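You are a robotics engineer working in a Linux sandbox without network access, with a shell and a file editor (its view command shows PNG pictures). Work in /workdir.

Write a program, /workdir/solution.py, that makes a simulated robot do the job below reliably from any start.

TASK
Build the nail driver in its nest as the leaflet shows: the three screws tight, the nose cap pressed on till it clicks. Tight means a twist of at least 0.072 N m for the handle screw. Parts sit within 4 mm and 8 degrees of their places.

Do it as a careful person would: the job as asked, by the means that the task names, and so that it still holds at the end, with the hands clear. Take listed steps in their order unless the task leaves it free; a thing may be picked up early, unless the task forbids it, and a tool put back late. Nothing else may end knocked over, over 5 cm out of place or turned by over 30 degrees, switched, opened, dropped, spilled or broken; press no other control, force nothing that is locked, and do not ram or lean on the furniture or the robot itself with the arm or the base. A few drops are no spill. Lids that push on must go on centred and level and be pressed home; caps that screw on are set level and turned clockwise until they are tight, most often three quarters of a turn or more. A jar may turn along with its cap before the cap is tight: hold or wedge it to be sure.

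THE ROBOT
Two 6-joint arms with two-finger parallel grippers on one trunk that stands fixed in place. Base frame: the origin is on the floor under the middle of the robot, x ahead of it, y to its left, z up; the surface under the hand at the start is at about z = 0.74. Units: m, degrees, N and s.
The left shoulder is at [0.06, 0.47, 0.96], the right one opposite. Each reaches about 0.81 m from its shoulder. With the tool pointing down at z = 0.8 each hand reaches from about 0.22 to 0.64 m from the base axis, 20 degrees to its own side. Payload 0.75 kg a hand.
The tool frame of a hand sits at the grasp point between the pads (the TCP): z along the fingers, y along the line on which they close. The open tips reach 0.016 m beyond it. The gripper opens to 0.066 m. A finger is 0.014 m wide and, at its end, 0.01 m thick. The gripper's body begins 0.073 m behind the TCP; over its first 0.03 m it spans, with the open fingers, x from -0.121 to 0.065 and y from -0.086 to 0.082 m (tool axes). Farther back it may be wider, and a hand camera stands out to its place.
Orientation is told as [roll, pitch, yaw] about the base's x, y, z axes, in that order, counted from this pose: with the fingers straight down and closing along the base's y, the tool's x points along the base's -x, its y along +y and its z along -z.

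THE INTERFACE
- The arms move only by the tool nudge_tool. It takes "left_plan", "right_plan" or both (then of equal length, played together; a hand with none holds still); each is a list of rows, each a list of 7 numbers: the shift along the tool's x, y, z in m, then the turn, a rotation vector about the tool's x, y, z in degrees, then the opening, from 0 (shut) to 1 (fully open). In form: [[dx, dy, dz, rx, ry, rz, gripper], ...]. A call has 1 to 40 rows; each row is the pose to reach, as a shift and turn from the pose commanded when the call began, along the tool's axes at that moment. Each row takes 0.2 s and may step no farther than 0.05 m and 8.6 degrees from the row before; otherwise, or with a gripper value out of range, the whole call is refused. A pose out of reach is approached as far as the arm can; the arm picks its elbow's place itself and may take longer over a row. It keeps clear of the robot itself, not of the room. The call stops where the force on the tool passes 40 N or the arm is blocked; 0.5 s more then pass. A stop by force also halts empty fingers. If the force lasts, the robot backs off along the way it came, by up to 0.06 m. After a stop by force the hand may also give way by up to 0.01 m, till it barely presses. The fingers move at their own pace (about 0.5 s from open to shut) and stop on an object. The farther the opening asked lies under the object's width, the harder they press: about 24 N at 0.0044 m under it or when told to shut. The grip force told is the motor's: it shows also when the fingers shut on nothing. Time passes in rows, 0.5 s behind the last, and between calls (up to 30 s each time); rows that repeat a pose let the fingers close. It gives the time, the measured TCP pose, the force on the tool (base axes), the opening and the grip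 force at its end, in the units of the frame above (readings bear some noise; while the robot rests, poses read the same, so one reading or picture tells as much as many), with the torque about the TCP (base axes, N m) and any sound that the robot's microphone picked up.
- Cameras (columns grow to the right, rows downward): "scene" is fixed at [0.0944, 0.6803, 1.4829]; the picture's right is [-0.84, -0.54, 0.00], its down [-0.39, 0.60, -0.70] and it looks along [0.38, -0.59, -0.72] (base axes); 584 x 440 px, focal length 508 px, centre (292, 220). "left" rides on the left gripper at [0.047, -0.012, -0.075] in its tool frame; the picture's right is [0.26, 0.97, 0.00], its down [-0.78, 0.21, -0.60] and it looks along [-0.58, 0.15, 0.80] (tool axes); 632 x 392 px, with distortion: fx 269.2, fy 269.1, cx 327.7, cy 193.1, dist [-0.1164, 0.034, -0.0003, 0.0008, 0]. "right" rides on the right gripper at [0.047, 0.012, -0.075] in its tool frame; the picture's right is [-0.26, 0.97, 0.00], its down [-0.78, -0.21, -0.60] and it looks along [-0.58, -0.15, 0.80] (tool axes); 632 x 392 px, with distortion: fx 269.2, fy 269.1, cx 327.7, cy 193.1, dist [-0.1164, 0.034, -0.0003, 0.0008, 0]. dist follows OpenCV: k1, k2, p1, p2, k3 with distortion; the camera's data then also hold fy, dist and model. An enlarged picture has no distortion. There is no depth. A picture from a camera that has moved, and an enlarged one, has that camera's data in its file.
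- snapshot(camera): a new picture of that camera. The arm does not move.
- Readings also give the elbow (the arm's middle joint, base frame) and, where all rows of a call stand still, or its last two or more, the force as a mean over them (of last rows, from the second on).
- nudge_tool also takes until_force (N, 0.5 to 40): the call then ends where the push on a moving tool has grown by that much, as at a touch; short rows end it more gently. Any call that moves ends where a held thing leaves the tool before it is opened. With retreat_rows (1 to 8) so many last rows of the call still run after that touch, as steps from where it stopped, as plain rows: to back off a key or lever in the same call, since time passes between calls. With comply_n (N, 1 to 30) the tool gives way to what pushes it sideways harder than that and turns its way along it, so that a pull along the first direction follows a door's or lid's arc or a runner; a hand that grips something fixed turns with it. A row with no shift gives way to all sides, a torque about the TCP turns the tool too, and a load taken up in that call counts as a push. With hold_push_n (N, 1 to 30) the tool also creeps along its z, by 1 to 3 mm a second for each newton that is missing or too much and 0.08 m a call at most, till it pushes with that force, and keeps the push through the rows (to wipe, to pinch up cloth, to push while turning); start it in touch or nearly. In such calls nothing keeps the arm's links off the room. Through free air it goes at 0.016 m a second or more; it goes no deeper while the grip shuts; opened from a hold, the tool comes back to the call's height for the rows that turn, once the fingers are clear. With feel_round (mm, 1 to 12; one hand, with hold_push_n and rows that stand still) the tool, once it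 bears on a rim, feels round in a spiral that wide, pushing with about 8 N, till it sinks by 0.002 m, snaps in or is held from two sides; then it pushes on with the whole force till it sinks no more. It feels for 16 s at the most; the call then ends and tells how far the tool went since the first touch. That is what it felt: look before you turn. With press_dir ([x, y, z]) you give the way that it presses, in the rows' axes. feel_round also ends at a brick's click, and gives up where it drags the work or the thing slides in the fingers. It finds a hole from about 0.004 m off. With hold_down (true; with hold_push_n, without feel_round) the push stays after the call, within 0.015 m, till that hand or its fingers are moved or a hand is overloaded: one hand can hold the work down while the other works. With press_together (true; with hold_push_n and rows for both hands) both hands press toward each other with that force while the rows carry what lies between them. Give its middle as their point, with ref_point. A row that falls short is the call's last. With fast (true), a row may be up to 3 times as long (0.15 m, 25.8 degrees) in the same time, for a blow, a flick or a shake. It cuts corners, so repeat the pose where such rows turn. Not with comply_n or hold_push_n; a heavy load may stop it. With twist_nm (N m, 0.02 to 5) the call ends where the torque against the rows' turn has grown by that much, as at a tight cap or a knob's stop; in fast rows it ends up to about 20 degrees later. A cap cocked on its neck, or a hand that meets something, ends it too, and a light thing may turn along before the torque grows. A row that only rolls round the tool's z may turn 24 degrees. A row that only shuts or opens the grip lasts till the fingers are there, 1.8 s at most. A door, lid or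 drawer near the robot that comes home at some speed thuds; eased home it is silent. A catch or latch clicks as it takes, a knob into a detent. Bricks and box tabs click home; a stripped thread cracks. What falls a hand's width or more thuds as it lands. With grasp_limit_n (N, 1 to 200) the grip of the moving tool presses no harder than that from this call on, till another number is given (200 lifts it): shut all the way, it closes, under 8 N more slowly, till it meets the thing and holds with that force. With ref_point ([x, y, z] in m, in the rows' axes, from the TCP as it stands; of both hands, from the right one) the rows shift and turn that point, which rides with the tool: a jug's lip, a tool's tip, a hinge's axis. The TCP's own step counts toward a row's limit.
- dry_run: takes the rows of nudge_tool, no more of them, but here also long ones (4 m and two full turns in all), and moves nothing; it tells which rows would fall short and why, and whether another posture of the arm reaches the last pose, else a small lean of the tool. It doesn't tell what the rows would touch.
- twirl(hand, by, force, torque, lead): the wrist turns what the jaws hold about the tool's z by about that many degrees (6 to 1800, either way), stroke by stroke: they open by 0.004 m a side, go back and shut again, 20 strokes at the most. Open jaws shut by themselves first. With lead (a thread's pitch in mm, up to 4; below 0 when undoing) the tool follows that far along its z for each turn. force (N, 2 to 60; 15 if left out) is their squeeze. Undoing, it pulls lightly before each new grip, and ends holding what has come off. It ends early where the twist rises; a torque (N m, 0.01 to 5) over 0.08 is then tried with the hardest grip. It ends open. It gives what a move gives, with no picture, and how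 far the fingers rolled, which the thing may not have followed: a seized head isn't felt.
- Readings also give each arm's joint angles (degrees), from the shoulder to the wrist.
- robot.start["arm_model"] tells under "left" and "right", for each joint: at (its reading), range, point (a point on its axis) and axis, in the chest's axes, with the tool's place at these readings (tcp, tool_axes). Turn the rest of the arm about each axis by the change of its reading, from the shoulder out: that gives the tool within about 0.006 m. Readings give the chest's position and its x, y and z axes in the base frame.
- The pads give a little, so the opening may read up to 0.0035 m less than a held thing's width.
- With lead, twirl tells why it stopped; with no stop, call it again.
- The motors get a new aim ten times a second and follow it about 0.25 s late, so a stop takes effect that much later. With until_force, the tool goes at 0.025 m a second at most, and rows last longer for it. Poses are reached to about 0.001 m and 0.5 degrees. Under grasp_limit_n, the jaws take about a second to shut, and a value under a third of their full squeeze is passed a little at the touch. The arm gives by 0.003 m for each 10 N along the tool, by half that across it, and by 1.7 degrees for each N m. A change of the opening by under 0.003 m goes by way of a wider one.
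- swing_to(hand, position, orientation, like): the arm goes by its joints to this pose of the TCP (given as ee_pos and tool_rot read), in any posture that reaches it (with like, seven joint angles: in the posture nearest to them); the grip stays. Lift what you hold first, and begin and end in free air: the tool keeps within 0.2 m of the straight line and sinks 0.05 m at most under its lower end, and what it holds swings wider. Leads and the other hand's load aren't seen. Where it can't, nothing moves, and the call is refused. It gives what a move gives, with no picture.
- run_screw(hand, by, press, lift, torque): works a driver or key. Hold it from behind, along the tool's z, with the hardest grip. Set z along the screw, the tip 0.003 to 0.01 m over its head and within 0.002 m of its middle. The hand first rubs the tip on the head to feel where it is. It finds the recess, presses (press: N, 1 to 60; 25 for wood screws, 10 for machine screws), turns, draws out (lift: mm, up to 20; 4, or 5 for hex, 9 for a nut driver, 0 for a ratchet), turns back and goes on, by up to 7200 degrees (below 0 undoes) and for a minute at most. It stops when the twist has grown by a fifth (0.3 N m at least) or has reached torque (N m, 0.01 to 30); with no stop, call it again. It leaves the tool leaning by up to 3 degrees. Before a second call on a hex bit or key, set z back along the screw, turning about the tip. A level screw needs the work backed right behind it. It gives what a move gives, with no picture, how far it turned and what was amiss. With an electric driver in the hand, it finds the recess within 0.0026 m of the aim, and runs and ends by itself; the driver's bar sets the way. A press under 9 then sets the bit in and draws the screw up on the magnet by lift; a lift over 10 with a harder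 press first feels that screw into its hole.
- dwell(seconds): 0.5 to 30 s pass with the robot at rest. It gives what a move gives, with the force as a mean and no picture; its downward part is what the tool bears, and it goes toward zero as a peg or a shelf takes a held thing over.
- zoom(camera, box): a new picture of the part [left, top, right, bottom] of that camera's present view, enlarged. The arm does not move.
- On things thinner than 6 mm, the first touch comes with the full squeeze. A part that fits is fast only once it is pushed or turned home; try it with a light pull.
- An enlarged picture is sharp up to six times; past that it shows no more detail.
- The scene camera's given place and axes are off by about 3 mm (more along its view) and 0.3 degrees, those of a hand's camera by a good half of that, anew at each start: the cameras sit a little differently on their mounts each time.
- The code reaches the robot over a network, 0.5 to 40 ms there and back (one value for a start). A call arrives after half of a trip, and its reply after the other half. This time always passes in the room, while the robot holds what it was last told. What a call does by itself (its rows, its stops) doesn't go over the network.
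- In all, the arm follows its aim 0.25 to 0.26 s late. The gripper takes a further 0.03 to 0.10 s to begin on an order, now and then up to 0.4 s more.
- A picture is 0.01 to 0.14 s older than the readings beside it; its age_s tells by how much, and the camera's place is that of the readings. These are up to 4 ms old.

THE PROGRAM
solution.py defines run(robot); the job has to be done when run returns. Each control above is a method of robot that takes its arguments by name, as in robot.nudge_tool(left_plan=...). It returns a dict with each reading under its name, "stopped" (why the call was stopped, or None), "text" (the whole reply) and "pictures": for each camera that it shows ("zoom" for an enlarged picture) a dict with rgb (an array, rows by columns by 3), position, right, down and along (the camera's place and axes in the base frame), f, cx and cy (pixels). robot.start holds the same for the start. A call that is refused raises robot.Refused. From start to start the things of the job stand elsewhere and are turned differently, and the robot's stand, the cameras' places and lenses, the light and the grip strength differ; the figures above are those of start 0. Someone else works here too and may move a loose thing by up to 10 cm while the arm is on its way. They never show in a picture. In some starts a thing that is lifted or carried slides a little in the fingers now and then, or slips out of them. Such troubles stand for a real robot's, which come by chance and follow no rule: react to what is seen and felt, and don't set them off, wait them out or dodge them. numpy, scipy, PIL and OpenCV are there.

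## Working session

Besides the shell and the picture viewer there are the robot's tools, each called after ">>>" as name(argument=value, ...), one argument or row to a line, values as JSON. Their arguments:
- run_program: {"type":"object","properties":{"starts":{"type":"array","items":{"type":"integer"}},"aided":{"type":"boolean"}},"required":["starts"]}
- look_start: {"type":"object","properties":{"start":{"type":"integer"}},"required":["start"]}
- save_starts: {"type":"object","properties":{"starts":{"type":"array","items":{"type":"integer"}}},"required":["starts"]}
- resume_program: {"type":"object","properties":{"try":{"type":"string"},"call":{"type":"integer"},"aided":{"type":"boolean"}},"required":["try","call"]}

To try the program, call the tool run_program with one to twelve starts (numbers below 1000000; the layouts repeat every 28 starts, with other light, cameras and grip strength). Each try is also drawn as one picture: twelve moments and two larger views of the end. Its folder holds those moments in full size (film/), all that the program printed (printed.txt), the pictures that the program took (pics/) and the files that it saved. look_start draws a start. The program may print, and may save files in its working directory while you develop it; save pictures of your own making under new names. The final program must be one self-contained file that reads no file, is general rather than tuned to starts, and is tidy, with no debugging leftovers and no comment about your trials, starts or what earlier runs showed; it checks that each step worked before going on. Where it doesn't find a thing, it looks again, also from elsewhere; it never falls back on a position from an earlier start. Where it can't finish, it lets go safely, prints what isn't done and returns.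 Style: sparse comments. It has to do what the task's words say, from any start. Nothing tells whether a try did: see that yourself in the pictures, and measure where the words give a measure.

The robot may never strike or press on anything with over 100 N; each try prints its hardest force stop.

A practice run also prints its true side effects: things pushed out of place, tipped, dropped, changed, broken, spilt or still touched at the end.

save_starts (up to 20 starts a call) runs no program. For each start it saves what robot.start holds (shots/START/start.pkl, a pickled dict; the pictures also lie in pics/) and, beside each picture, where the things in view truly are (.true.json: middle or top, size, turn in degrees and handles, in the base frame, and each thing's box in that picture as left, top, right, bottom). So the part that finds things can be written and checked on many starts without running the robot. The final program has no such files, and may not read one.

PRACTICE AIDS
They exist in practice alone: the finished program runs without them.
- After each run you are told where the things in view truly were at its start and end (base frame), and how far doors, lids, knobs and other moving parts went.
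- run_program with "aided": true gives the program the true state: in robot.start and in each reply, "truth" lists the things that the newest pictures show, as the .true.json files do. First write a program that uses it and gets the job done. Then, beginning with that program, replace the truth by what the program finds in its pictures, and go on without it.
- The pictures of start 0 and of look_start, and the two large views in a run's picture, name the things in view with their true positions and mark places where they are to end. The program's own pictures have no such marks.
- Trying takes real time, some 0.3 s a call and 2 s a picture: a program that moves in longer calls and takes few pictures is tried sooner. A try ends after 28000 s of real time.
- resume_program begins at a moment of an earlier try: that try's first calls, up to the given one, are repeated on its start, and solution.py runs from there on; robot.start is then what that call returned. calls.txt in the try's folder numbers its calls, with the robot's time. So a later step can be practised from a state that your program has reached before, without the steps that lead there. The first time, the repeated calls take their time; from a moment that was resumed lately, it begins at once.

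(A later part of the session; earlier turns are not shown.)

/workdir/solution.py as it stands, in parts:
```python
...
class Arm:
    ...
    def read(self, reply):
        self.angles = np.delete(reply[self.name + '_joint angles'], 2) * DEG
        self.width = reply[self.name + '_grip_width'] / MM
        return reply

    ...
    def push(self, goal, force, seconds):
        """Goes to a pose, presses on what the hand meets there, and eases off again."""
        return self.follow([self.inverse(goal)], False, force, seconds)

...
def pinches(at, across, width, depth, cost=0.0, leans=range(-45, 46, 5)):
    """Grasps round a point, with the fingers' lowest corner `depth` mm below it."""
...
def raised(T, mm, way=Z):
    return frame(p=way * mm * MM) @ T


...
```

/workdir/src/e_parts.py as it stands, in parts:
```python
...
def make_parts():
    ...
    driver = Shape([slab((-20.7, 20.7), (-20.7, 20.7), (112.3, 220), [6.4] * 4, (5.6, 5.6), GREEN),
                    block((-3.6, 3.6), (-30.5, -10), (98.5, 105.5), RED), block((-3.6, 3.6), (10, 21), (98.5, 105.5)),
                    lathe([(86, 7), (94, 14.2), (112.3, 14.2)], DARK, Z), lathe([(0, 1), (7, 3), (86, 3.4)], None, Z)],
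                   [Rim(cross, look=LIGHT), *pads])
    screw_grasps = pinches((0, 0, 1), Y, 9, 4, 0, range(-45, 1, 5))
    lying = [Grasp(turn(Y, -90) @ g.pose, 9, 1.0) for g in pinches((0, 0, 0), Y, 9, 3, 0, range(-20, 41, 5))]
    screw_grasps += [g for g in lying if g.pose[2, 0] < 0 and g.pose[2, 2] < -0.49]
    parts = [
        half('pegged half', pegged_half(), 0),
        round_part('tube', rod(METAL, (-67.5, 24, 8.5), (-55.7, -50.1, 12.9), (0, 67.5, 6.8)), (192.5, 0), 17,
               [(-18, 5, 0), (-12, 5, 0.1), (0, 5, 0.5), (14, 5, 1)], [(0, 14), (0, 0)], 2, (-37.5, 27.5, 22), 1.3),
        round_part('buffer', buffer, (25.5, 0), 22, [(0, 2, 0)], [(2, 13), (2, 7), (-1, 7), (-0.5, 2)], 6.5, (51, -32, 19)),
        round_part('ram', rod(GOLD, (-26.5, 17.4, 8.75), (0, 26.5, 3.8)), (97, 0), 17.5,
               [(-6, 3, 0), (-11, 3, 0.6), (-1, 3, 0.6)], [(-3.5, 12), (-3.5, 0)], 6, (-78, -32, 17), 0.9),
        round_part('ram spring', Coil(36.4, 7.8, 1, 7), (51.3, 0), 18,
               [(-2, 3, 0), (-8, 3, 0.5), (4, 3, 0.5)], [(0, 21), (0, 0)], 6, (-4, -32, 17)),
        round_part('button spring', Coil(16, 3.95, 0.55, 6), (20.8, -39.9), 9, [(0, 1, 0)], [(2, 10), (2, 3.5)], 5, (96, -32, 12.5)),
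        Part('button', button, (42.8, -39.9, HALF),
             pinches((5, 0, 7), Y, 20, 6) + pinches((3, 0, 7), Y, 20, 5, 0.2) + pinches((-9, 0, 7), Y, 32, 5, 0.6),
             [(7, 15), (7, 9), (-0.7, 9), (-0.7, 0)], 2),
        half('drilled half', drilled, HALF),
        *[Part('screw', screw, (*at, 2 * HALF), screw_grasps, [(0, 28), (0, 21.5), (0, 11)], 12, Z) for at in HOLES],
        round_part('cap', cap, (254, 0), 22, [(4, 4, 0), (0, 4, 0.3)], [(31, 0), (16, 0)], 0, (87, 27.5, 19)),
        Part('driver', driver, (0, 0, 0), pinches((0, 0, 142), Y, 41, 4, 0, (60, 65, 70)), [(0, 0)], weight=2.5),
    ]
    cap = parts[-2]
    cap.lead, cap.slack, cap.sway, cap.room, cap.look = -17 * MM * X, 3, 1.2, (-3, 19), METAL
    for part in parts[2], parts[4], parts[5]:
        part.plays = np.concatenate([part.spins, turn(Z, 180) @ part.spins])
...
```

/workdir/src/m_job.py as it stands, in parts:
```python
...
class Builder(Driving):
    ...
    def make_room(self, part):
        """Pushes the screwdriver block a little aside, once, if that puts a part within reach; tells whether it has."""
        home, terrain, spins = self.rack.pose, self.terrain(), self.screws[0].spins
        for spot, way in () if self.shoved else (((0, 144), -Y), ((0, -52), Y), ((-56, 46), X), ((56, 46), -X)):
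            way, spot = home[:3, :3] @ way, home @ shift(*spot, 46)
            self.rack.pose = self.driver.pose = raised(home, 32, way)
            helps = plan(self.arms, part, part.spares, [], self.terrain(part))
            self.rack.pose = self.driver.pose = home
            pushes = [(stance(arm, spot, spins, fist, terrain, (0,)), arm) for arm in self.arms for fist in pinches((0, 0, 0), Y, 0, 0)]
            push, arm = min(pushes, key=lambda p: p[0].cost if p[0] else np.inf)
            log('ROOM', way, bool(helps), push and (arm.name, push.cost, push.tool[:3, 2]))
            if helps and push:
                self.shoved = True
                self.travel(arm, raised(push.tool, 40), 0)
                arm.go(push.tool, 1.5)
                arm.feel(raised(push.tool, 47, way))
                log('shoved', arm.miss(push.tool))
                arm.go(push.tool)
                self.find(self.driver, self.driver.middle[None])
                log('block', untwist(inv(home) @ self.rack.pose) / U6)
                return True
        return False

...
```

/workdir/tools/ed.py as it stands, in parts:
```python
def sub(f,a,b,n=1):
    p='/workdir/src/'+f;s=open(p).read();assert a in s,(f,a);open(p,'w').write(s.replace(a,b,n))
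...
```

```bash
cd /workdir; cat > /tmp/e3.py <<'E'
exec(open('/workdir/tools/ed.py').read())
sub('m_job.py',"(((0, 144), -Y), ((0, -52), Y), ((-56, 46), X), ((56, 46), -X))","(((0, 152), -Y), ((0, -58), Y), ((-60, 46), X), ((60, 46), -X))")
sub('m_job.py',"for arm in self.arms for fist in pinches((0, 0, 0), Y, 0, 0)]","for arm in self.arms for fist in fists]")
sub('m_job.py',"self.screws[0].spins\n","self.screws[0].spins\n        fists = pinches((0, 0, 0), Y, 0, 0, leans=range(-55, 56, 5))\n")
sub('m_job.py',"raised(push.tool, 47, way)","raised(push.tool, 41, way)")
E
python3 /tmp/e3.py; tools/build.sh tools/harness.py tools/main_dev.py; python3 tools/lint.py solution.py; timeout 280 python3 tools/mock.py solution.py runs/040_start183/state_looked.pkl 0 0 1 | grep -A8 "ROOM\|undone" | cut -c1-160 | head -30
```

```text
undefined set()
self attrs set()
unused {'_', 'restore', 'run', '__getattr__'}
Traceback (most recent call last):
  File "/workdir/tools/mock.py", line 43, in <module>
    R=Robot();st=pickle.load(open(sys.argv[2],'rb'))
                             ~~~~^^^^^^^^^^^^^^^^^^
FileNotFoundError: [Errno 2] No such file or directory: 'runs/040_start183/state_looked.pkl'
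```

```bash
cd /workdir; timeout 280 python3 tools/mock.py solution.py runs/041_start183/state_looked.pkl 0 0 1 | grep -A7 "ROOM\|undone" | cut -c1-160 | head -30
```

```text
302 ROOM [-0.87 -0.5   0.  ] True ('right', np.float64(2.6600932517587963), array([ 0.59, -0.49, -0.64])
306 shoved [35.25 20.53 -0.57]
307 FIND driver [ 513.95 -322.85  856.  ]
318 block [ 0.  0.  0.  0.  0. -0.]
318 ASIDE screw 0 None
318 PLAN screw None
FAILED the screw is out of reach
undone ['the screw is not in its place', 'the cap is not in its place', 'a screw is not tight', 'a screw is not tight', 'a screw is not tight', 'the cap has not
calls 319 62s {'FOUND': 1, 'PLAN': 12, 'sight': 13, 'pick': 13, 'lifted': 9, 'over': 10, 'align': 10, 'step': 17, 'arrived': 10, 'check': 10, 'TRUTH': 13, 'stop
```

>>> run_program(
  starts=[226,229,238,239,241,242,245,246,247,251],
  aided=true,
)

```text
start 226: the program ran to its end; ended at 1604 s after 948 calls; force stops 0; side effects: none; picture: runs/043_start226/film.png
truly, at the start (base frame, m): pegged handle half middle [0.342, 0.15, 0.751], turned -94.0 degrees; collared nail tube middle [0.541, -0.202, 0.762], turned -17.0 degrees; brass ram middle [0.497, -0.145, 0.757], turned -17.0 degrees; ram spring middle [0.475, -0.216, 0.757], turned -17.0 degrees; nylon buffer middle [0.458, -0.269, 0.759], turned -17.0 degrees; button spring middle [0.445, -0.312, 0.752], turned -17.0 degrees; drilled handle half middle [0.508, 0.093, 0.749], turned -105.0 degrees; handle screw middle [0.334, -0.094, 0.76], turned -95.0 degrees; handle screw middle [0.303, -0.22, 0.754], turned 96.0 degrees; handle screw middle [0.353, -0.034, 0.76], turned 18.0 degrees; chrome nose cap middle [0.504, -0.321, 0.759], turned -17.0 degrees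; electric cross screwdriver middle [0.397, -0.429, 0.899], turned -100.0 degrees; cross screwdriver middle [0.485, -0.445, 0.837], turned -100.0 degrees; way bar (green end pushed in: it drives in; red: o middle [0.392, -0.428, 0.848], slid to 0.005 (shut -0.005, open 0.005); screwdriver block middle [0.442, -0.437, 0.775], turned -100.0 degrees; screw stand middle [0.312, -0.335, 0.751], turned -90.0 degrees
truly, at the end (base frame, m): pegged handle half middle [0.369, -0.06, 0.757], turned -90.0 degrees; collared nail tube middle [0.412, -0.177, 0.763], turned 3.0 degrees; ram spring middle [0.412, -0.038, 0.762], turned -180.0 degrees; nylon buffer middle [0.412, -0.01, 0.762], turned 0.0 degrees; release button middle [0.372, -0.027, 0.763], turned -90.0 degrees; button spring middle [0.372, -0.007, 0.762], turned 180.0 degrees; drilled handle half middle [0.369, -0.059, 0.771], turned -90.0 degrees; handle screw middle [0.384, -0.117, 0.769], turned 91.0 degrees; handle screw middle [0.318, -0.01, 0.769], turned 23.0 degrees; chrome nose cap middle [0.412, -0.239, 0.762], turned 24.0 degrees; electric cross screwdriver middle [0.397, -0.422, 0.899], turned -101.0 degrees; way bar (green end pushed in: it drives in; red: o middle [0.393, -0.422, 0.848], slid to 0.005 (shut -0.005, open 0.005); cross screwdriver middle [0.486, -0.445, 0.837], turned -103.0 degrees; screwdriver block middle [0.443, -0.434, 0.775], turned -103.0 degrees; striker stand middle [0.392, 0.53, 0.76], turned -90.0 degrees; pillar spacer middle [0.322, -0.63, 0.755], turned -90.0 degrees
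truly, parts that move: way bar (green end pushed in: it drives in; red: o slides from -5 (shut) to 5 (open) mm: 5 at the start, 5 to 5 on the way, 5 at the end; electric cross screwdriver shaft turns from 0 (shut) to 360 (open) degrees: -0 at the start, -0 to -0 on the way, -0 at the end; electric cross screwdriver shaft turns from 0 (shut) to 360 (open) degrees: -0 at the start, -0 to -0 on the way, -0 at the end; electric cross screwdriver shaft turns from 0 (shut) to 360 (open) degrees: -0 at the start, -0 to -0 on the way, -0 at the end; electric cross screwdriver shaft turns from 0 (shut) to 360 (open) degrees: -0 at the start, -0 to -0 on the way, -0 at the end; electric cross screwdriver shaft turns from 0 (shut) to 360 (open) degrees: -0 at the start, -0 to -0 on the way, -0 at the end; electric cross screwdriver shaft turns from 0 (shut) to 360 (open) degrees: -0 at the start, -0 to -0 on the way, -0 at the end; electric cross screwdriver shaft turns from 0 (shut) to 360 (open) degrees: -0 at the start, -0 to -0 on the way, -0 at the end
UNDONE []

start 229: the program ran to its end; ended at 1496 s after 817 calls; force stops 2, the hardest at 40 N; side effects: none; picture: runs/043_start229/film.png
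truly, at the start (base frame, m): pegged handle half middle [0.391, 0.213, 0.751], turned 91.0 degrees; collared nail tube middle [0.618, -0.075, 0.762], turned 7.0 degrees; brass ram middle [0.554, -0.041, 0.757], turned 7.0 degrees; ram spring middle [0.564, -0.115, 0.757], turned 7.0 degrees; nylon buffer middle [0.57, -0.17, 0.759], turned 7.0 degrees; release button middle [0.571, 0.086, 0.747], turned -3.0 degrees; button spring middle [0.575, -0.214, 0.752], turned 7.0 degrees; drilled handle half middle [0.566, 0.231, 0.749], turned 126.0 degrees; handle screw middle [0.431, -0.227, 0.754], turned -99.0 degrees; handle screw middle [0.468, -0.196, 0.754], turned -20.0 degrees; handle screw middle [0.598, -0.272, 0.754], turned -158.0 degrees; chrome nose cap middle [0.634, -0.198, 0.759], turned 7.0 degrees; electric cross screwdriver middle [0.472, -0.422, 0.899], turned -75.0 degrees; way bar (green end pushed in: it drives in; red: o middle [0.468, -0.423, 0.848], slid to 0.005 (shut -0.005, open 0.005); cross screwdriver middle [0.559, -0.399, 0.837], turned -75.0 degrees; screw stand middle [0.362, -0.285, 0.751], turned -90.0 degrees
truly, at the end (base frame, m): pegged handle half middle [0.419, -0.01, 0.757], turned -90.0 degrees; collared nail tube middle [0.462, -0.127, 0.763], turned 178.0 degrees; brass ram middle [0.461, -0.03, 0.763], turned -179.0 degrees; release button middle [0.422, 0.024, 0.763], turned -90.0 degrees; drilled handle half middle [0.419, -0.01, 0.771], turned -90.0 degrees; handle screw middle [0.455, 0.056, 0.769], turned 42.0 degrees; handle screw middle [0.434, -0.067, 0.769], turned -22.0 degrees; chrome nose cap middle [0.462, -0.189, 0.762], turned 178.0 degrees; electric cross screwdriver middle [0.472, -0.423, 0.899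], turned -74.0 degrees; way bar (green end pushed in: it drives in; red: o middle [0.468, -0.424, 0.848], slid to 0.005 (shut -0.005, open 0.005); rusty striker middle [0.442, 0.58, 0.792], turned -90.0 degrees; cross screwdriver middle [0.56, -0.4, 0.837], turned -74.0 degrees; electric cross screwdriver shaft middle [0.474, -0.423, 0.795], turned to -10941.0 degrees (shut 0.0, open 360.0); pillar spacer middle [0.372, -0.58, 0.755], turned -90.0 degrees; striker stand middle [0.442, 0.58, 0.76], turned -90.0 degrees; yellow die spring middle [0.442, -0.574, 0.758], turned -90.0 degrees
truly, parts that move: way bar (green end pushed in: it drives in; red: o slides from -5 (shut) to 5 (open) mm: 5 at the start, 5 to 5 on the way, 5 at the end; electric cross screwdriver shaft turns from 0 (shut) to 360 (open) degrees: -0 at the start, -0 to -0 on the way, -0 at the end; electric cross screwdriver shaft turns from 0 (shut) to 360 (open) degrees: -0 at the start, -0 to -0 on the way, -0 at the end; electric cross screwdriver shaft turns from 0 (shut) to 360 (open) degrees: -0 at the start, -0 to -0 on the way, -0 at the end; electric cross screwdriver shaft turns from 0 (shut) to 360 (open) degrees: -0 at the start, -0 to -0 on the way, -0 at the end; electric cross screwdriver shaft turns from 0 (shut) to 360 (open) degrees: -0 at the start, -0 to -0 on the way, -0 at the end; electric cross screwdriver shaft turns from 0 (shut) to 360 (open) degrees: -0 at the start, -0 to -0 on the way, -0 at the end; electric cross screwdriver shaft turns from 0 (shut) to 360 (open) degrees: -0 at the start, -0 to -0 on the way, -0 at the end
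UNDONE []

start 238: the program ran to its end; ended at 1416 s after 763 calls; force stops 0; side effects: none; picture: runs/043_start238/film.png
truly, at the start (base frame, m): pegged handle half middle [0.355, 0.141, 0.751], turned -96.0 degrees; collared nail tube middle [0.567, -0.172, 0.762], turned 6.0 degrees; brass ram middle [0.504, -0.138, 0.757], turned 6.0 degrees; ram spring middle [0.512, -0.212, 0.757], turned 6.0 degrees; nylon buffer middle [0.518, -0.266, 0.759], turned 6.0 degrees; release button middle [0.437, 0.265, 0.747], turned 95.0 degrees; button spring middle [0.522, -0.311, 0.752], turned 6.0 degrees; drilled handle half middle [0.541, 0.108, 0.749], turned -68.0 degrees; handle screw middle [0.38, -0.254, 0.754], turned -77.0 degrees; handle screw middle [0.385, -0.011, 0.76], turned 4.0 degrees; chrome nose cap middle [0.581, -0.296, 0.759], turned 6.0 degrees; electric cross screwdriver middle [0.472, -0.447, 0.899], turned -83.0 degrees; way bar (green end pushed in: it drives in; red: o middle [0.468, -0.447, 0.848], slid to 0.005 (shut -0.005, open 0.005); cross screwdriver middle [0.561, -0.436, 0.837], turned -83.0 degrees; screwdriver block middle [0.518, -0.441, 0.775], turned -83.0 degrees; screw stand middle [0.312, -0.335, 0.751], turned -90.0 degrees
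truly, at the end (base frame, m): pegged handle half middle [0.37, -0.06, 0.757], turned -90.0 degrees; collared nail tube middle [0.413, -0.177, 0.763], turned 4.0 degrees; release button middle [0.372, -0.025, 0.763], turned -90.0 degrees; drilled handle half middle [0.37, -0.06, 0.771], turned -90.0 degrees; handle screw middle [0.384, -0.117, 0.769], turned -87.0 degrees; handle screw middle [0.406, 0.006, 0.769], turned 103.0 degrees; chrome nose cap middle [0.414, -0.239, 0.762], turned 5.0 degrees; electric cross screwdriver middle [0.471, -0.446, 0.899], turned -82.0 degrees; way bar (green end pushed in: it drives in; red: o middle [0.467, -0.447, 0.848], slid to 0.005 (shut -0.005, open 0.005); cross screwdriver middle [0.561, -0.436, 0.837], turned -83.0 degrees; striker stand middle [0.392, 0.53, 0.76], turned -90.0 degrees; pillar spacer middle [0.322, -0.63, 0.755], turned -90.0 degrees; yellow die spring middle [0.392, -0.624, 0.758], turned -90.0 degrees; screw stand middle [0.312, -0.335, 0.751], turned -90.0 degrees; pillar spacer middle [0.322, -0.695, 0.755], turned -90.0 degrees; screwdriver block middle [0.518, -0.442, 0.775], turned -83.0 degrees
truly, parts that move: way bar (green end pushed in: it drives in; red: o slides from -5 (shut) to 5 (open) mm: 5 at the start, 5 to 5 on the way, 5 at the end; electric cross screwdriver shaft turns from 0 (shut) to 360 (open) degrees: -0 at the start, -0 to -0 on the way, -0 at the end; electric cross screwdriver shaft turns from 0 (shut) to 360 (open) degrees: -0 at the start, -0 to -0 on the way, -0 at the end; electric cross screwdriver shaft turns from 0 (shut) to 360 (open) degrees: -0 at the start, -0 to -0 on the way, -0 at the end; electric cross screwdriver shaft turns from 0 (shut) to 360 (open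) degrees: -0 at the start, -0 to -0 on the way, -0 at the end; electric cross screwdriver shaft turns from 0 (shut) to 360 (open) degrees: -0 at the start, -0 to -0 on the way, -0 at the end; electric cross screwdriver shaft turns from 0 (shut) to 360 (open) degrees: -0 at the start, -0 to -0 on the way, -0 at the end; electric cross screwdriver shaft turns from 0 (shut) to 360 (open) degrees: -0 at the start, -0 to -0 on the way, -0 at the end
UNDONE []

start 239: the program ran to its end; ended at 1546 s after 842 calls; force stops 1, the hardest at 40 N; side effects: none; picture: runs/043_start239/film.png
truly, at the start (base frame, m): pegged handle half middle [0.423, 0.319, 0.751], turned -87.0 degrees; collared nail tube middle [0.599, -0.035, 0.762], turned -21.0 degrees; brass ram middle [0.559, 0.025, 0.757], turned -22.0 degrees; ram spring middle [0.532, -0.045, 0.757], turned -22.0 degrees; nylon buffer middle [0.511, -0.096, 0.759], turned -22.0 degrees; release button middle [0.585, 0.162, 0.747], turned -23.0 degrees; button spring middle [0.495, -0.138, 0.752], turned -22.0 degrees; drilled handle half middle [0.602, 0.312, 0.749], turned 1.0 degrees; handle screw middle [0.362, -0.067, 0.754], turned -51.0 degrees; handle screw middle [0.387, 0.219, 0.754], turned 100.0 degrees; handle screw middle [0.727, -0.21, 0.754], turned 65.0 degrees; chrome nose cap middle [0.554, -0.151, 0.759], turned -21.0 degrees; screw stand middle [0.362, -0.185, 0.751], turned -90.0 degrees; electric cross screwdriver middle [0.52, -0.314, 0.899], turned -58.0 degrees; works board middle [0.56, -0.06, 0.749], turned -112.0 degrees; cross screwdriver middle [0.597, -0.267, 0.837], turned -58.0 degrees
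truly, at the end (base frame, m): pegged handle half middle [0.42, 0.09, 0.757], turned -90.0 degrees; collared nail tube middle [0.463, -0.027, 0.763], turned 177.0 degrees; ram spring middle [0.462, 0.112, 0.763], turned 2.0 degrees; nylon buffer middle [0.462, 0.139, 0.763], turned 0.0 degrees; release button middle [0.422, 0.123, 0.763], turned -90.0 degrees; button spring middle [0.422, 0.144, 0.762], turned 0.0 degrees; drilled handle half middle [0.42, 0.09, 0.771], turned -90.0 degrees; handle screw middle [0.456, 0.156, 0.769], turned -162.0 degrees; handle screw middle [0.368, 0.14, 0.769], turned -78.0 degrees; chrome nose cap middle [0.463, -0.09, 0.762], turned 176.0 degrees; electric cross screwdriver middle [0.505, -0.328, 0.899], turned -48.0 degrees; pillar spacer middle [0.372, -0.48, 0.755], turned -90.0 degrees; pillar spacer middle [0.372, -0.545, 0.755], turned -90.0 degrees; way bar (green end pushed in: it drives in; red: o middle [0.501, -0.331, 0.848], slid to 0.005 (shut -0.005, open 0.005); yellow die spring middle [0.442, -0.474, 0.758], turned -90.0 degrees; yellow die spring middle [0.442, -0.539, 0.758], turned -90.0 degrees
truly, parts that move: way bar (green end pushed in: it drives in; red: o slides from -5 (shut) to 5 (open) mm: 5 at the start, 5 to 5 on the way, 5 at the end; electric cross screwdriver shaft turns from 0 (shut) to 360 (open) degrees: -0 at the start, -0 to -0 on the way, -0 at the end; electric cross screwdriver shaft turns from 0 (shut) to 360 (open) degrees: 0 at the start, 0 to 0 on the way, 0 at the end; electric cross screwdriver shaft turns from 0 (shut) to 360 (open) degrees: 0 at the start, 0 to 0 on the way, 0 at the end; electric cross screwdriver shaft turns from 0 (shut) to 360 (open) degrees: 0 at the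 start, 0 to 0 on the way, 0 at the end; electric cross screwdriver shaft turns from 0 (shut) to 360 (open) degrees: 0 at the start, 0 to 0 on the way, 0 at the end; electric cross screwdriver shaft turns from 0 (shut) to 360 (open) degrees: 0 at the start, 0 to 0 on the way, 0 at the end; electric cross screwdriver shaft turns from 0 (shut) to 360 (open) degrees: 0 at the start, 0 to 0 on the way, 0 at the end
UNDONE []

start 241: the program ran to its end; ended at 1498 s after 819 calls; force stops 0; side effects: none; picture: runs/043_start241/film.png
truly, at the start (base frame, m): pegged handle half middle [0.398, 0.355, 0.751], turned -172.0 degrees; collared nail tube middle [0.607, -0.111, 0.762], turned 8.0 degrees; brass ram middle [0.543, -0.078, 0.757], turned 8.0 degrees; ram spring middle [0.554, -0.152, 0.757], turned 8.0 degrees; nylon buffer middle [0.561, -0.206, 0.759], turned 8.0 degrees; release button middle [0.423, 0.193, 0.747], turned 12.0 degrees; button spring middle [0.568, -0.251, 0.752], turned 8.0 degrees; drilled handle half middle [0.523, 0.175, 0.749], turned 84.0 degrees; handle screw middle [0.486, -0.234, 0.754], turned -40.0 degrees; handle screw middle [0.465, 0.041, 0.76], turned 100.0 degrees; handle screw middle [0.491, -0.162, 0.754], turned 66.0 degrees; chrome nose cap middle [0.626, -0.234, 0.759], turned 8.0 degrees; electric cross screwdriver middle [0.514, -0.361, 0.899], turned -94.0 degrees; way bar (green end pushed in: it drives in; red: o middle [0.51, -0.36, 0.848], slid to 0.005 (shut -0.005, open 0.005); screw stand middle [0.362, -0.285, 0.751], turned -90.0 degrees; cross screwdriver middle [0.604, -0.368, 0.837], turned -94.0 degrees
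truly, at the end (base frame, m): pegged handle half middle [0.42, -0.01, 0.757], turned -90.0 degrees; collared nail tube middle [0.462, -0.127, 0.763], turned 178.0 degrees; release button middle [0.422, 0.023, 0.763], turned -90.0 degrees; drilled handle half middle [0.42, -0.01, 0.771], turned -90.0 degrees; handle screw middle [0.435, -0.067, 0.769], turned -39.0 degrees; handle screw middle [0.368, 0.04, 0.769], turned 60.0 degrees; chrome nose cap middle [0.463, -0.189, 0.762], turned 3.0 degrees; electric cross screwdriver middle [0.512, -0.36, 0.899], turned -94.0 degrees; way bar (green end pushed in: it drives in; red: o middle [0.509, -0.36, 0.848], slid to 0.005 (shut -0.005, open 0.005); rusty striker middle [0.442, 0.58, 0.792], turned -90.0 degrees; pillar spacer middle [0.372, -0.58, 0.755], turned -90.0 degrees; yellow die spring middle [0.442, -0.574, 0.758], turned -90.0 degrees; pillar spacer middle [0.372, -0.645, 0.755], turned -90.0 degrees; striker stand middle [0.442, 0.58, 0.76], turned -90.0 degrees; cross screwdriver middle [0.604, -0.369, 0.837], turned -94.0 degrees; yellow die spring middle [0.442, -0.639, 0.758], turned -90.0 degrees
truly, parts that move: way bar (green end pushed in: it drives in; red: o slides from -5 (shut) to 5 (open) mm: 5 at the start, 5 to 5 on the way, 5 at the end; electric cross screwdriver shaft turns from 0 (shut) to 360 (open) degrees: -0 at the start, -0 to -0 on the way, -0 at the end; electric cross screwdriver shaft turns from 0 (shut) to 360 (open) degrees: -0 at the start, -0 to -0 on the way, -0 at the end; electric cross screwdriver shaft turns from 0 (shut) to 360 (open) degrees: -0 at the start, -0 to -0 on the way, -0 at the end; electric cross screwdriver shaft turns from 0 (shut) to 360 (open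) degrees: -0 at the start, -0 to -0 on the way, -0 at the end; electric cross screwdriver shaft turns from 0 (shut) to 360 (open) degrees: -0 at the start, -0 to -0 on the way, -0 at the end; electric cross screwdriver shaft turns from 0 (shut) to 360 (open) degrees: -0 at the start, -0 to -0 on the way, -0 at the end; electric cross screwdriver shaft turns from 0 (shut) to 360 (open) degrees: -0 at the start, -0 to -0 on the way, -0 at the end
UNDONE []

start 242: the program ran to its end; ended at 1346 s after 732 calls; force stops 0; side effects: none; picture: runs/043_start242/film.png
truly, at the start (base frame, m): pegged handle half middle [0.361, 0.17, 0.751], turned -18.0 degrees; collared nail tube middle [0.578, -0.138, 0.762], turned -3.0 degrees; brass ram middle [0.521, -0.094, 0.757], turned -3.0 degrees; ram spring middle [0.517, -0.168, 0.757], turned -3.0 degrees; nylon buffer middle [0.514, -0.223, 0.759], turned -3.0 degrees; release button middle [0.498, 0.211, 0.747], turned -160.0 degrees; button spring middle [0.512, -0.268, 0.752], turned -3.0 degrees; drilled handle half middle [0.56, 0.075, 0.749], turned 92.0 degrees; handle screw middle [0.279, -0.168, 0.754], turned 176.0 degrees; handle screw middle [0.366, -0.104, 0.76], turned -149.0 degrees; handle screw middle [0.368, -0.228, 0.754], turned -147.0 degrees; chrome nose cap middle [0.572, -0.263, 0.759], turned -3.0 degrees; electric cross screwdriver middle [0.437, -0.394, 0.899], turned -73.0 degrees; way bar (green end pushed in: it drives in; red: o middle [0.433, -0.395, 0.848], slid to 0.005 (shut -0.005, open 0.005); cross screwdriver middle [0.523, -0.367, 0.837], turned -73.0 degrees; screw stand middle [0.312, -0.285, 0.751], turned -90.0 degrees
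truly, at the end (base frame, m): pegged handle half middle [0.369, -0.01, 0.757], turned -90.0 degrees; collared nail tube middle [0.413, -0.127, 0.763], turned 178.0 degrees; release button middle [0.371, 0.023, 0.763], turned -90.0 degrees; drilled handle half middle [0.369, -0.01, 0.771], turned -90.0 degrees; handle screw middle [0.406, 0.056, 0.769], turned -26.0 degrees; handle screw middle [0.318, 0.04, 0.769], turned -166.0 degrees; handle screw middle [0.384, -0.067, 0.769], turned 48.0 degrees; chrome nose cap middle [0.413, -0.19, 0.762], turned 4.0 degrees; electric cross screwdriver middle [0.436, -0.392, 0.899], turned -72.0 degrees; way bar (green end pushed in: it drives in; red: o middle [0.432, -0.394, 0.848], slid to 0.005 (shut -0.005, open 0.005); rusty striker middle [0.392, 0.58, 0.792], turned -90.0 degrees; cross screwdriver middle [0.523, -0.368, 0.837], turned -73.0 degrees; pillar spacer middle [0.322, -0.58, 0.755], turned -90.0 degrees; striker stand middle [0.392, 0.58, 0.76], turned -90.0 degrees; yellow die spring middle [0.392, -0.574, 0.758], turned -90.0 degrees; pillar spacer middle [0.322, -0.645, 0.755], turned -90.0 degrees
truly, parts that move: way bar (green end pushed in: it drives in; red: o slides from -5 (shut) to 5 (open) mm: 5 at the start, 5 to 5 on the way, 5 at the end; electric cross screwdriver shaft turns from 0 (shut) to 360 (open) degrees: -0 at the start, -0 to -0 on the way, -0 at the end; electric cross screwdriver shaft turns from 0 (shut) to 360 (open) degrees: -0 at the start, -0 to -0 on the way, -0 at the end; electric cross screwdriver shaft turns from 0 (shut) to 360 (open) degrees: -0 at the start, -0 to -0 on the way, -0 at the end; electric cross screwdriver shaft turns from 0 (shut) to 360 (open) degrees: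 -0 at the start, -0 to -0 on the way, -0 at the end; electric cross screwdriver shaft turns from 0 (shut) to 360 (open) degrees: -0 at the start, -0 to -0 on the way, -0 at the end; electric cross screwdriver shaft turns from 0 (shut) to 360 (open) degrees: -0 at the start, -0 to -0 on the way, -0 at the end; electric cross screwdriver shaft turns from 0 (shut) to 360 (open) degrees: -0 at the start, -0 to -0 on the way, -0 at the end
UNDONE []

start 245: the program ran to its end; ended at 2385 s after 1128 calls; force stops 1, the hardest at 40 N; side effects: none; picture: runs/043_start245/film.png
truly, at the start (base frame, m): pegged handle half middle [0.531, 0.186, 0.751], turned -89.0 degrees; collared nail tube middle [0.626, -0.074, 0.762], turned -5.0 degrees; brass ram middle [0.571, -0.028, 0.757], turned -5.0 degrees; ram spring middle [0.565, -0.102, 0.757], turned -5.0 degrees; nylon buffer middle [0.56, -0.157, 0.759], turned -5.0 degrees; release button middle [0.469, -0.173, 0.747], turned -123.0 degrees; drilled handle half middle [0.632, 0.379, 0.749], turned 157.0 degrees; handle screw middle [0.517, -0.023, 0.743], turned 88.0 degrees; handle screw middle [0.314, 0.04, 0.754], turned 116.0 degrees; handle screw middle [0.336, -0.069, 0.754], turned 135.0 degrees; chrome nose cap middle [0.616, -0.198, 0.759], turned -5.0 degrees; press base middle [0.442, -0.71, 0.805], turned -90.0 degrees; barrel saddle middle [0.377, -0.875, 0.754], turned -90.0 degrees; pillar spacer middle [0.372, -0.545, 0.755], turned -90.0 degrees; yellow die spring middle [0.442, -0.539, 0.758], turned -90.0 degrees; orange end stop middle [0.582, -0.729, 0.771], turned -90.0 degrees
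truly, at the end (base frame, m): pegged handle half middle [0.419, 0.09, 0.757], turned -90.0 degrees; collared nail tube middle [0.462, -0.027, 0.763], turned 177.0 degrees; release button middle [0.422, 0.124, 0.763], turned -90.0 degrees; drilled handle half middle [0.419, 0.09, 0.771], turned -90.0 degrees; handle screw middle [0.455, 0.156, 0.769], turned -62.0 degrees; handle screw middle [0.434, 0.033, 0.769], turned 34.0 degrees; chrome nose cap middle [0.462, -0.089, 0.762], turned 179.0 degrees; electric cross screwdriver middle [0.458, -0.289, 0.899], turned -102.0 degrees; pillar spacer middle [0.372, -0.48, 0.755], turned -90.0 degrees; pillar spacer middle [0.372, -0.545, 0.755], turned -90.0 degrees; way bar (green end pushed in: it drives in; red: o middle [0.454, -0.288, 0.848], slid to 0.005 (shut -0.005, open 0.005); yellow die spring middle [0.442, -0.539, 0.758], turned -90.0 degrees; rusty striker middle [0.442, 0.68, 0.792], turned -90.0 degrees; cross screwdriver middle [0.55, -0.298, 0.837], turned -94.0 degrees; electric cross screwdriver shaft middle [0.459, -0.289, 0.795], turned to -12243.0 degrees (shut 0.0, open 360.0); striker stand middle [0.442, 0.68, 0.76], turned -90.0 degrees
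truly, parts that move: way bar (green end pushed in: it drives in; red: o slides from -5 (shut) to 5 (open) mm: 5 at the start, 5 to 5 on the way, 5 at the end; electric cross screwdriver shaft turns from 0 (shut) to 360 (open) degrees: -0 at the start, -0 to -0 on the way, -0 at the end; electric cross screwdriver shaft turns from 0 (shut) to 360 (open) degrees: -0.1 at the start, -0.1 to -0.1 on the way, -0.1 at the end; electric cross screwdriver shaft turns from 0 (shut) to 360 (open) degrees: -0.1 at the start, -0.1 to -0.1 on the way, -0.1 at the end; electric cross screwdriver shaft turns from 0 (shut) to 360 (open) degrees: -0.1 at the start, -0.1 to -0.1 on the way, -0.1 at the end; electric cross screwdriver shaft turns from 0 (shut) to 360 (open) degrees: -0.1 at the start, -0.1 to -0.1 on the way, -0.1 at the end; electric cross screwdriver shaft turns from 0 (shut) to 360 (open) degrees: -0.1 at the start, -0.1 to -0.1 on the way, -0.1 at the end; electric cross screwdriver shaft turns from 0 (shut) to 360 (open) degrees: -0.1 at the start, -0.1 to -0.1 on the way, -0.1 at the end
UNDONE []

start 246: the program ran to its end; ended at 1594 s after 930 calls; force stops 0; side effects: none; picture: runs/043_start246/film.png
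truly, at the start (base frame, m): pegged handle half middle [0.374, 0.229, 0.751], turned -102.0 degrees; collared nail tube middle [0.548, -0.041, 0.762], turned -1.0 degrees; brass ram middle [0.49, 0.001, 0.757], turned -1.0 degrees; ram spring middle [0.488, -0.073, 0.757], turned -2.0 degrees; nylon buffer middle [0.487, -0.128, 0.759], turned -2.0 degrees; release button middle [0.314, -0.118, 0.747], turned -104.0 degrees; button spring middle [0.486, -0.173, 0.752], turned -2.0 degrees; drilled handle half middle [0.606, 0.298, 0.749], turned -158.0 degrees; handle screw middle [0.263, -0.084, 0.754], turned -80.0 degrees; handle screw middle [0.264, -0.173, 0.754], turned 42.0 degrees; handle screw middle [0.36, 0.007, 0.76], turned 141.0 degrees; chrome nose cap middle [0.546, -0.166, 0.759], turned -1.0 degrees; electric cross screwdriver middle [0.399, -0.31, 0.899], turned -113.0 degrees; way bar (green end pushed in: it drives in; red: o middle [0.395, -0.308, 0.848], slid to 0.005 (shut -0.005, open 0.005); screw stand middle [0.312, -0.235, 0.751], turned -90.0 degrees; screwdriver block middle [0.442, -0.327, 0.775], turned -113.0 degrees
truly, at the end (base frame, m): pegged handle half middle [0.369, 0.04, 0.757], turned -90.0 degrees; collared nail tube middle [0.412, -0.077, 0.763], turned 178.0 degrees; release button middle [0.372, 0.074, 0.763], turned -90.0 degrees; button spring middle [0.372, 0.094, 0.762], turned 0.0 degrees; drilled handle half middle [0.369, 0.04, 0.771], turned -90.0 degrees; handle screw middle [0.384, -0.017, 0.769], turned 172.0 degrees; handle screw middle [0.318, 0.09, 0.769], turned -21.0 degrees; chrome nose cap middle [0.412, -0.14, 0.762], turned 178.0 degrees; electric cross screwdriver middle [0.4, -0.309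, 0.899], turned -112.0 degrees; cross screwdriver middle [0.482, -0.344, 0.837], turned -113.0 degrees; way bar (green end pushed in: it drives in; red: o middle [0.395, -0.307, 0.848], slid to 0.005 (shut -0.005, open 0.005); rusty striker middle [0.392, 0.63, 0.792], turned -90.0 degrees; pillar spacer middle [0.322, -0.53, 0.755], turned -90.0 degrees; yellow die spring middle [0.392, -0.524, 0.758], turned -90.0 degrees; pillar spacer middle [0.322, -0.595, 0.755], turned -90.0 degrees; yellow die spring middle [0.392, -0.589, 0.758], turned -90.0 degrees
truly, parts that move: way bar (green end pushed in: it drives in; red: o slides from -5 (shut) to 5 (open) mm: 5 at the start, 5 to 5 on the way, 5 at the end; electric cross screwdriver shaft turns from 0 (shut) to 360 (open) degrees: -0 at the start, -0 to -0 on the way, -0 at the end; electric cross screwdriver shaft turns from 0 (shut) to 360 (open) degrees: 0.2 at the start, 0.2 to 0.2 on the way, 0.2 at the end; electric cross screwdriver shaft turns from 0 (shut) to 360 (open) degrees: 0.2 at the start, 0.2 to 0.2 on the way, 0.2 at the end; electric cross screwdriver shaft turns from 0 (shut) to 360 (open) degrees: 0.2 at the start, 0.2 to 0.2 on the way, 0.2 at the end; electric cross screwdriver shaft turns from 0 (shut) to 360 (open) degrees: 0.2 at the start, 0.2 to 0.2 on the way, 0.2 at the end; electric cross screwdriver shaft turns from 0 (shut) to 360 (open) degrees: 0.2 at the start, 0.2 to 0.2 on the way, 0.2 at the end; electric cross screwdriver shaft turns from 0 (shut) to 360 (open) degrees: 0.2 at the start, 0.2 to 0.2 on the way, 0.2 at the end
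UNDONE []

start 247: the program ran to its end; ended at 1499 s after 796 calls; force stops 0; side effects: none; picture: runs/043_start247/film.png
truly, at the start (base frame, m): pegged handle half middle [0.353, 0.233, 0.751], turned -105.0 degrees; collared nail tube middle [0.56, -0.114, 0.762], turned -3.0 degrees; brass ram middle [0.504, -0.07, 0.757], turned -3.0 degrees; ram spring middle [0.5, -0.144, 0.757], turned -3.0 degrees; nylon buffer middle [0.497, -0.199, 0.759], turned -3.0 degrees; release button middle [0.472, 0.307, 0.747], turned 95.0 degrees; button spring middle [0.494, -0.244, 0.752], turned -3.0 degrees; drilled handle half middle [0.534, 0.165, 0.749], turned -104.0 degrees; handle screw middle [0.417, -0.18, 0.754], turned 148.0 degrees; handle screw middle [0.325, -0.076, 0.76], turned 36.0 degrees; handle screw middle [0.3, -0.408, 0.754], turned -115.0 degrees; chrome nose cap middle [0.554, -0.238, 0.759], turned -3.0 degrees; electric cross screwdriver middle [0.43, -0.365, 0.899], turned -100.0 degrees; way bar (green end pushed in: it drives in; red: o middle [0.426, -0.364, 0.848], slid to 0.005 (shut -0.005, open 0.005); cross screwdriver middle [0.519, -0.381, 0.837], turned -100.0 degrees; electric cross screwdriver shaft middle [0.431, -0.365, 0.795], turned to -0.0 degrees (shut 0.0, open 360.0)
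truly, at the end (base frame, m): pegged handle half middle [0.369, -0.01, 0.757], turned -90.0 degrees; collared nail tube middle [0.412, -0.127, 0.763], turned 3.0 degrees; release button middle [0.371, 0.023, 0.763], turned -91.0 degrees; drilled handle half middle [0.369, -0.01, 0.771], turned -90.0 degrees; handle screw middle [0.384, -0.067, 0.769], turned 131.0 degrees; handle screw middle [0.406, 0.056, 0.769], turned -99.0 degrees; chrome nose cap middle [0.413, -0.19, 0.762], turned 14.0 degrees; electric cross screwdriver middle [0.431, -0.366, 0.899], turned -100.0 degrees; way bar (green end pushed in: it drives in; red: o middle [0.427, -0.365, 0.848], slid to 0.005 (shut -0.005, open 0.005); cross screwdriver middle [0.52, -0.381, 0.837], turned -101.0 degrees; rusty striker middle [0.392, 0.58, 0.792], turned -90.0 degrees; pillar spacer middle [0.322, -0.58, 0.755], turned -90.0 degrees; yellow die spring middle [0.392, -0.574, 0.758], turned -90.0 degrees; striker stand middle [0.392, 0.58, 0.76], turned -90.0 degrees; pillar spacer middle [0.322, -0.645, 0.755], turned -90.0 degrees; yellow die spring middle [0.392, -0.639, 0.758], turned -90.0 degrees
truly, parts that move: way bar (green end pushed in: it drives in; red: o slides from -5 (shut) to 5 (open) mm: 5 at the start, 5 to 5 on the way, 5 at the end; electric cross screwdriver shaft turns from 0 (shut) to 360 (open) degrees: -0 at the start, -0 to -0 on the way, -0 at the end; electric cross screwdriver shaft turns from 0 (shut) to 360 (open) degrees: -0 at the start, -0 to -0 on the way, -0 at the end; electric cross screwdriver shaft turns from 0 (shut) to 360 (open) degrees: -0 at the start, -0 to -0 on the way, -0 at the end; electric cross screwdriver shaft turns from 0 (shut) to 360 (open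) degrees: -0 at the start, -0 to -0 on the way, -0 at the end; electric cross screwdriver shaft turns from 0 (shut) to 360 (open) degrees: -0 at the start, -0 to -0 on the way, -0 at the end; electric cross screwdriver shaft turns from 0 (shut) to 360 (open) degrees: -0 at the start, -0 to -0 on the way, -0 at the end; electric cross screwdriver shaft turns from 0 (shut) to 360 (open) degrees: -0 at the start, -0 to -0 on the way, -0 at the end
UNDONE []

start 251: the program ran to its end; ended at 1325 s after 737 calls; force stops 0; side effects: none; picture: runs/043_start251/film.png
truly, at the start (base frame, m): pegged handle half middle [0.358, 0.111, 0.751], turned -147.0 degrees; collared nail tube middle [0.611, -0.252, 0.762], turned -8.0 degrees; brass ram middle [0.559, -0.203, 0.757], turned -8.0 degrees; ram spring middle [0.548, -0.277, 0.757], turned -8.0 degrees; nylon buffer middle [0.54, -0.331, 0.759], turned -8.0 degrees; release button middle [0.43, -0.373, 0.747], turned -139.0 degrees; button spring middle [0.534, -0.376, 0.752], turned -8.0 degrees; drilled handle half middle [0.576, 0.002, 0.749], turned 178.0 degrees; handle screw middle [0.649, -0.102, 0.754], turned -127.0 degrees; handle screw middle [0.373, -0.286, 0.754], turned -98.0 degrees; handle screw middle [0.298, -0.097, 0.754], turned -17.0 degrees; chrome nose cap middle [0.594, -0.375, 0.759], turned -8.0 degrees; electric cross screwdriver middle [0.527, -0.469, 0.899], turned -92.0 degrees; way bar (green end pushed in: it drives in; red: o middle [0.522, -0.469, 0.848], slid to 0.005 (shut -0.005, open 0.005); cross screwdriver middle [0.617, -0.472, 0.837], turned -92.0 degrees; electric cross screwdriver shaft middle [0.528, -0.469, 0.795], turned to -0.0 degrees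 (shut 0.0, open 360.0)
truly, at the end (base frame, m): pegged handle half middle [0.42, -0.11, 0.757], turned -90.0 degrees; collared nail tube middle [0.463, -0.227, 0.763], turned 3.0 degrees; ram spring middle [0.462, -0.086, 0.762], turned -180.0 degrees; release button middle [0.422, -0.077, 0.763], turned -91.0 degrees; drilled handle half middle [0.42, -0.11, 0.771], turned -90.0 degrees; handle screw middle [0.456, -0.044, 0.769], turned 89.0 degrees; handle screw middle [0.435, -0.167, 0.769], turned 78.0 degrees; handle screw middle [0.368, -0.06, 0.769], turned 113.0 degrees; chrome nose cap middle [0.463, -0.289, 0.762], turned 7.0 degrees; electric cross screwdriver middle [0.526, -0.469, 0.899], turned -92.0 degrees; way bar (green end pushed in: it drives in; red: o middle [0.521, -0.469, 0.848], slid to 0.005 (shut -0.005, open 0.005); screw stand middle [0.362, -0.385, 0.751], turned -90.0 degrees; cross screwdriver middle [0.616, -0.472, 0.837], turned -92.0 degrees; pillar spacer middle [0.372, -0.68, 0.755], turned -90.0 degrees; yellow die spring middle [0.442, -0.674, 0.758], turned -90.0 degrees; pillar spacer middle [0.372, -0.745, 0.755], turned -90.0 degrees
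truly, parts that move: way bar (green end pushed in: it drives in; red: o slides from -5 (shut) to 5 (open) mm: 5 at the start, 5 to 5 on the way, 5 at the end; electric cross screwdriver shaft turns from 0 (shut) to 360 (open) degrees: -0 at the start, -10338.8 to -0 on the way, -10338.8 at the end; electric cross screwdriver shaft turns from 0 (shut) to 360 (open) degrees: -0 at the start, -0 to -0 on the way, -0 at the end; electric cross screwdriver shaft turns from 0 (shut) to 360 (open) degrees: -0 at the start, -0 to -0 on the way, -0 at the end; electric cross screwdriver shaft turns from 0 (shut) to 360 (open) degrees: -0 at the start, -0 to -0 on the way, -0 at the end; electric cross screwdriver shaft turns from 0 (shut) to 360 (open) degrees: -0 at the start, -0 to -0 on the way, -0 at the end; electric cross screwdriver shaft turns from 0 (shut) to 360 (open) degrees: -0 at the start, -0 to -0 on the way, -0 at the end; electric cross screwdriver shaft turns from 0 (shut) to 360 (open) degrees: -0 at the start, -0 to -0 on the way, -0 at the end
UNDONE []
```

```bash
cd /workdir
for d in runs/043_*; do echo -n "${d#*start}: "; grep FINAL $d/log.txt | cut -d' ' -f4- | sed 's/ y-\?[0-9.]*$//; s/, /,/g; s/pegged half/P/; s/drilled half/D/; s/ram spring/rS/; s/button spring/bS/; s/ T/ /' | tr '\n' ';'; echo; done; python3 tools/sum.py runs/043_* | sed 's/(\([0-9]*\) \[[^)]*)/(\1)/g' | cut -c1-520
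```

```text
226: P [0,0,0] t0;tube [-1,1,0] t91;buffer [-1,1,-1] t90;ram [1,1,0] t90;rS [2,1,-1] t90;bS [1,1,-1] t90;button [-1,1,0] t0;D [-1,0,0] t0;screw [0,1,-1] t0;screw [0,1,-1] t0;screw [0,0,-1] t0;cap [0,1,-1] t91;
229: P [0,0,0] t0;tube [-1,1,0] t91;buffer [-1,0,-1] t90;ram [-2,0,0] t90;rS [0,0,-1] t90;bS [0,0,-1] t90;button [-2,1,0] t0;D [0,0,0] t0;screw [0,-1,-1] t0;screw [0,1,-1] t0;screw [0,0,-1] t0;cap [0,1,-1] t91;
238: P [0,0,0] t0;tube [-1,1,0] t91;buffer [-1,1,-1] t90;ram [-1,0,0] t90;rS [0,0,0] t89;bS [0,0,0] t90;button [-3,0,0] t0;D [0,0,0] t0;screw [0,0,-1] t0;screw [-16,87,-1] t0;screw [0,0,-1] t0;cap [0,2,-1] t91;
239: P [0,0,0] t0;tube [-1,1,0] t91;buffer [0,0,0] t90;ram [0,0,0] t90;rS [2,0,0] t91;bS [0,0,-1] t90;button [-1,0,0] t2;D [0,0,0] t0;screw [0,0,-1] t0;screw [0,-1,-1] t0;screw [0,1,-1] t0;cap [1,1,-1] t91;
241: P [0,0,0] t0;tube [-1,0,0] t91;buffer [-1,0,0] t90;ram [-2,0,0] t90;rS [-1,0,-1] t90;bS [1,0,0] t89;button [-1,0,0] t1;D [0,0,0] t0;screw [0,1,-1] t0;screw [0,-1,-1] t0;screw [0,0,-1] t0;cap [0,1,-1] t91;
242: P [0,0,0] t0;tube [-1,2,0] t91;buffer [-1,1,-1] t90;ram [-3,1,0] t90;rS [-1,1,-1] t90;bS [1,0,-1] t90;button [-1,0,0] t0;D [0,0,0] t0;screw [0,1,-1] t0;screw [0,1,-1] t0;screw [0,0,-1] t0;cap [1,2,-1] t91;
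245: P [0,0,0] t0;tube [-1,1,0] t91;buffer [-1,1,0] t90;ram [-1,1,0] t90;rS [0,1,-1] t90;bS -;button [-2,1,0] t0;D [0,0,0] t0;screw [0,0,-1] t0;screw [0,1,-1] t0;screw [0,0,-1] t0;cap [0,1,-1] t91;
246: P [0,0,0] t0;tube [-1,1,0] t91;buffer [-1,1,-1] t90;ram [1,1,0] t90;rS [1,1,-1] t90;bS [0,1,-1] t90;button [-2,1,0] t0;D [0,0,0] t0;screw [0,1,-1] t0;screw [0,1,-1] t0;screw [0,0,-1] t0;cap [1,1,-1] t91;
247: P [0,0,0] t0;tube [-1,1,0] t91;buffer [-1,1,0] t90;ram [0,1,0] t90;rS [1,1,-1] t90;bS [1,1,0] t89;button [-1,0,0] t0;D [0,0,0] t0;screw [0,1,-1] t0;screw [0,0,-1] t0;screw [0,1,-1] t0;cap [1,2,-1] t91;
251: P [0,0,0] t0;tube [-1,1,0] t91;buffer [-1,0,-1] t90;ram [-1,0,0] t90;rS [0,0,-1] t90;bS [1,0,0] t89;button [-1,0,0] t0;D [0,0,0] t0;screw [0,1,-1] t0;screw [0,0,-1] t0;screw [0,-1,-1] t0;cap [0,1,-1] t91;
226: aside:screw pegged@145(1) tube@173(1) buffer@203(3) ram@226(1) slide ram@238(0) ramS@261(1) slide ram@276(0) buttonS@315(1) button@350(4) drilled@382(3) screw@518(7) screw@565(3) screw@602(3) p*2 P p*2 P p*2 P back*3 snap*3 cap@947(3) END@948 2433s OK
229: aside:screw*2 pegged@181(1) tube@231(1) buffer@274(3) ram@301(1) slide ram@318(0) ramS@343(1) slide ram@354(0) buttonS@387(1) button@420(3) F40*2 drilled@483(3) screw@527(2) screw@560(2) screw@596(2) p P p P p P back*2 snap*3 cap@816(4) END@817 2229s OK
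238: aside:screw*2 pegged@163(1) tube@208(1) buffer@245(3) ram@269(1) slide ram@284(0) ramS@308(1) slide ram@322(0) slide ram@335(0) buttonS@379(2) button@422(3) drilled@468(4) screw@496(2) screw@524(2) screw@552(2) p*2 P p*2 P p P back*2 snap*3 cap@762(1) END@763 2075s OK
239: pegged@129(1) tube@162(1) aside:buffer buffer@219(3) ram@246(2) slide ram@263(0) ramS@297(2) slide ram@311(0) slide ram@326(0) buttonS@362(1) button@403(4) LOST@414:drilled half drilled@460(2) screw@498(2) screw@541(5) aside:screw 0 screw@593(2) p P F40 blocked p*3 P p P back*7 snap*2 stop snap stop snap stop snap stop snap stop snap stop snap stop cap@828(1) slide snap*2 cap@841(0) END@842 2305s OK
241: aside:screw*3 pegged@193(1) tube@228(1) buffer@259(3) ram@284(1) slide ram@299(0) ramS@331(1) slide ram@346(0) buttonS@390(1) button@465(7) drilled@496(2) screw@532(2) screw@566(2) screw@595(2) p P p*4 P p P back*2 snap*3 cap@818(1) END@819 2154s OK
242: pegged@129(1) tube@158(1) buffer@200(3) ram@236(2) slide ram@249(0) ramS@274(1) slide ram@289(0) slide ram@303(0) buttonS@335(1) button@373(4) aside:drilled half drilled@438(3) screw@471(2) screw@498(2) screw@525(2) p P p*2 P p P back*2 snap*3 cap@731(1) END@732 2025s OK
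245: pegged@148(2) tube@183(1) aside:buffer buffer@248(3) ram@276(1) slide ram@291(0) aside:ramS ramS@358(2) slide ram@375(0) aside:buttonS LOST@464:buttonS buttonS@467(0) aside:button button@546(3) drilled@588(4) screw@651(5) screw@686(2) aside:screw LOST@702:screw aside:screw LOST@723:screw aside:screw screw@810(3) F40 blocked p P p P p P back*9 aside:cap snap*3 cap@1127(1) END@1128 2908s OK
246: aside:screw pegged@151(1) tube@193(2) buffer@248(4) ram@282(3) slide ram@298(0) ramS@330(1) slide ram@346(0) buttonS@430(5) button@492(3) drilled@533(4) screw@564(2) screw@600(2) screw@631(2) p P p P p*5 P back*2 snap*3 cap@929(1) END@930 2383s OK
247: aside:screw pegged@157(1) tube@183(1) buffer@237(3) ram@262(1) slide ram@278(0) ramS@306(1) slide ram@320(0) buttonS@369(1) button@429(4) LOST@431:drilled half drilled@481(3) screw@513(2) screw@581(5) screw@619(3) p P p P p P back*2 snap*3 cap@795(1) END@796 2186s OK
251: pegged@127(1) tube@163(1) buffer@197(3) ram@224(1) slide ram@241(0) slide ram@259(0) ramS@291(2) slide ram@308(0) buttonS@345(1) button@386(3) drilled@436(4) screw@467(2) screw@499(3) screw@528(2) p P p*2 P p P back*2 snap*3 cap@736(1) END@737 2045s OK
```

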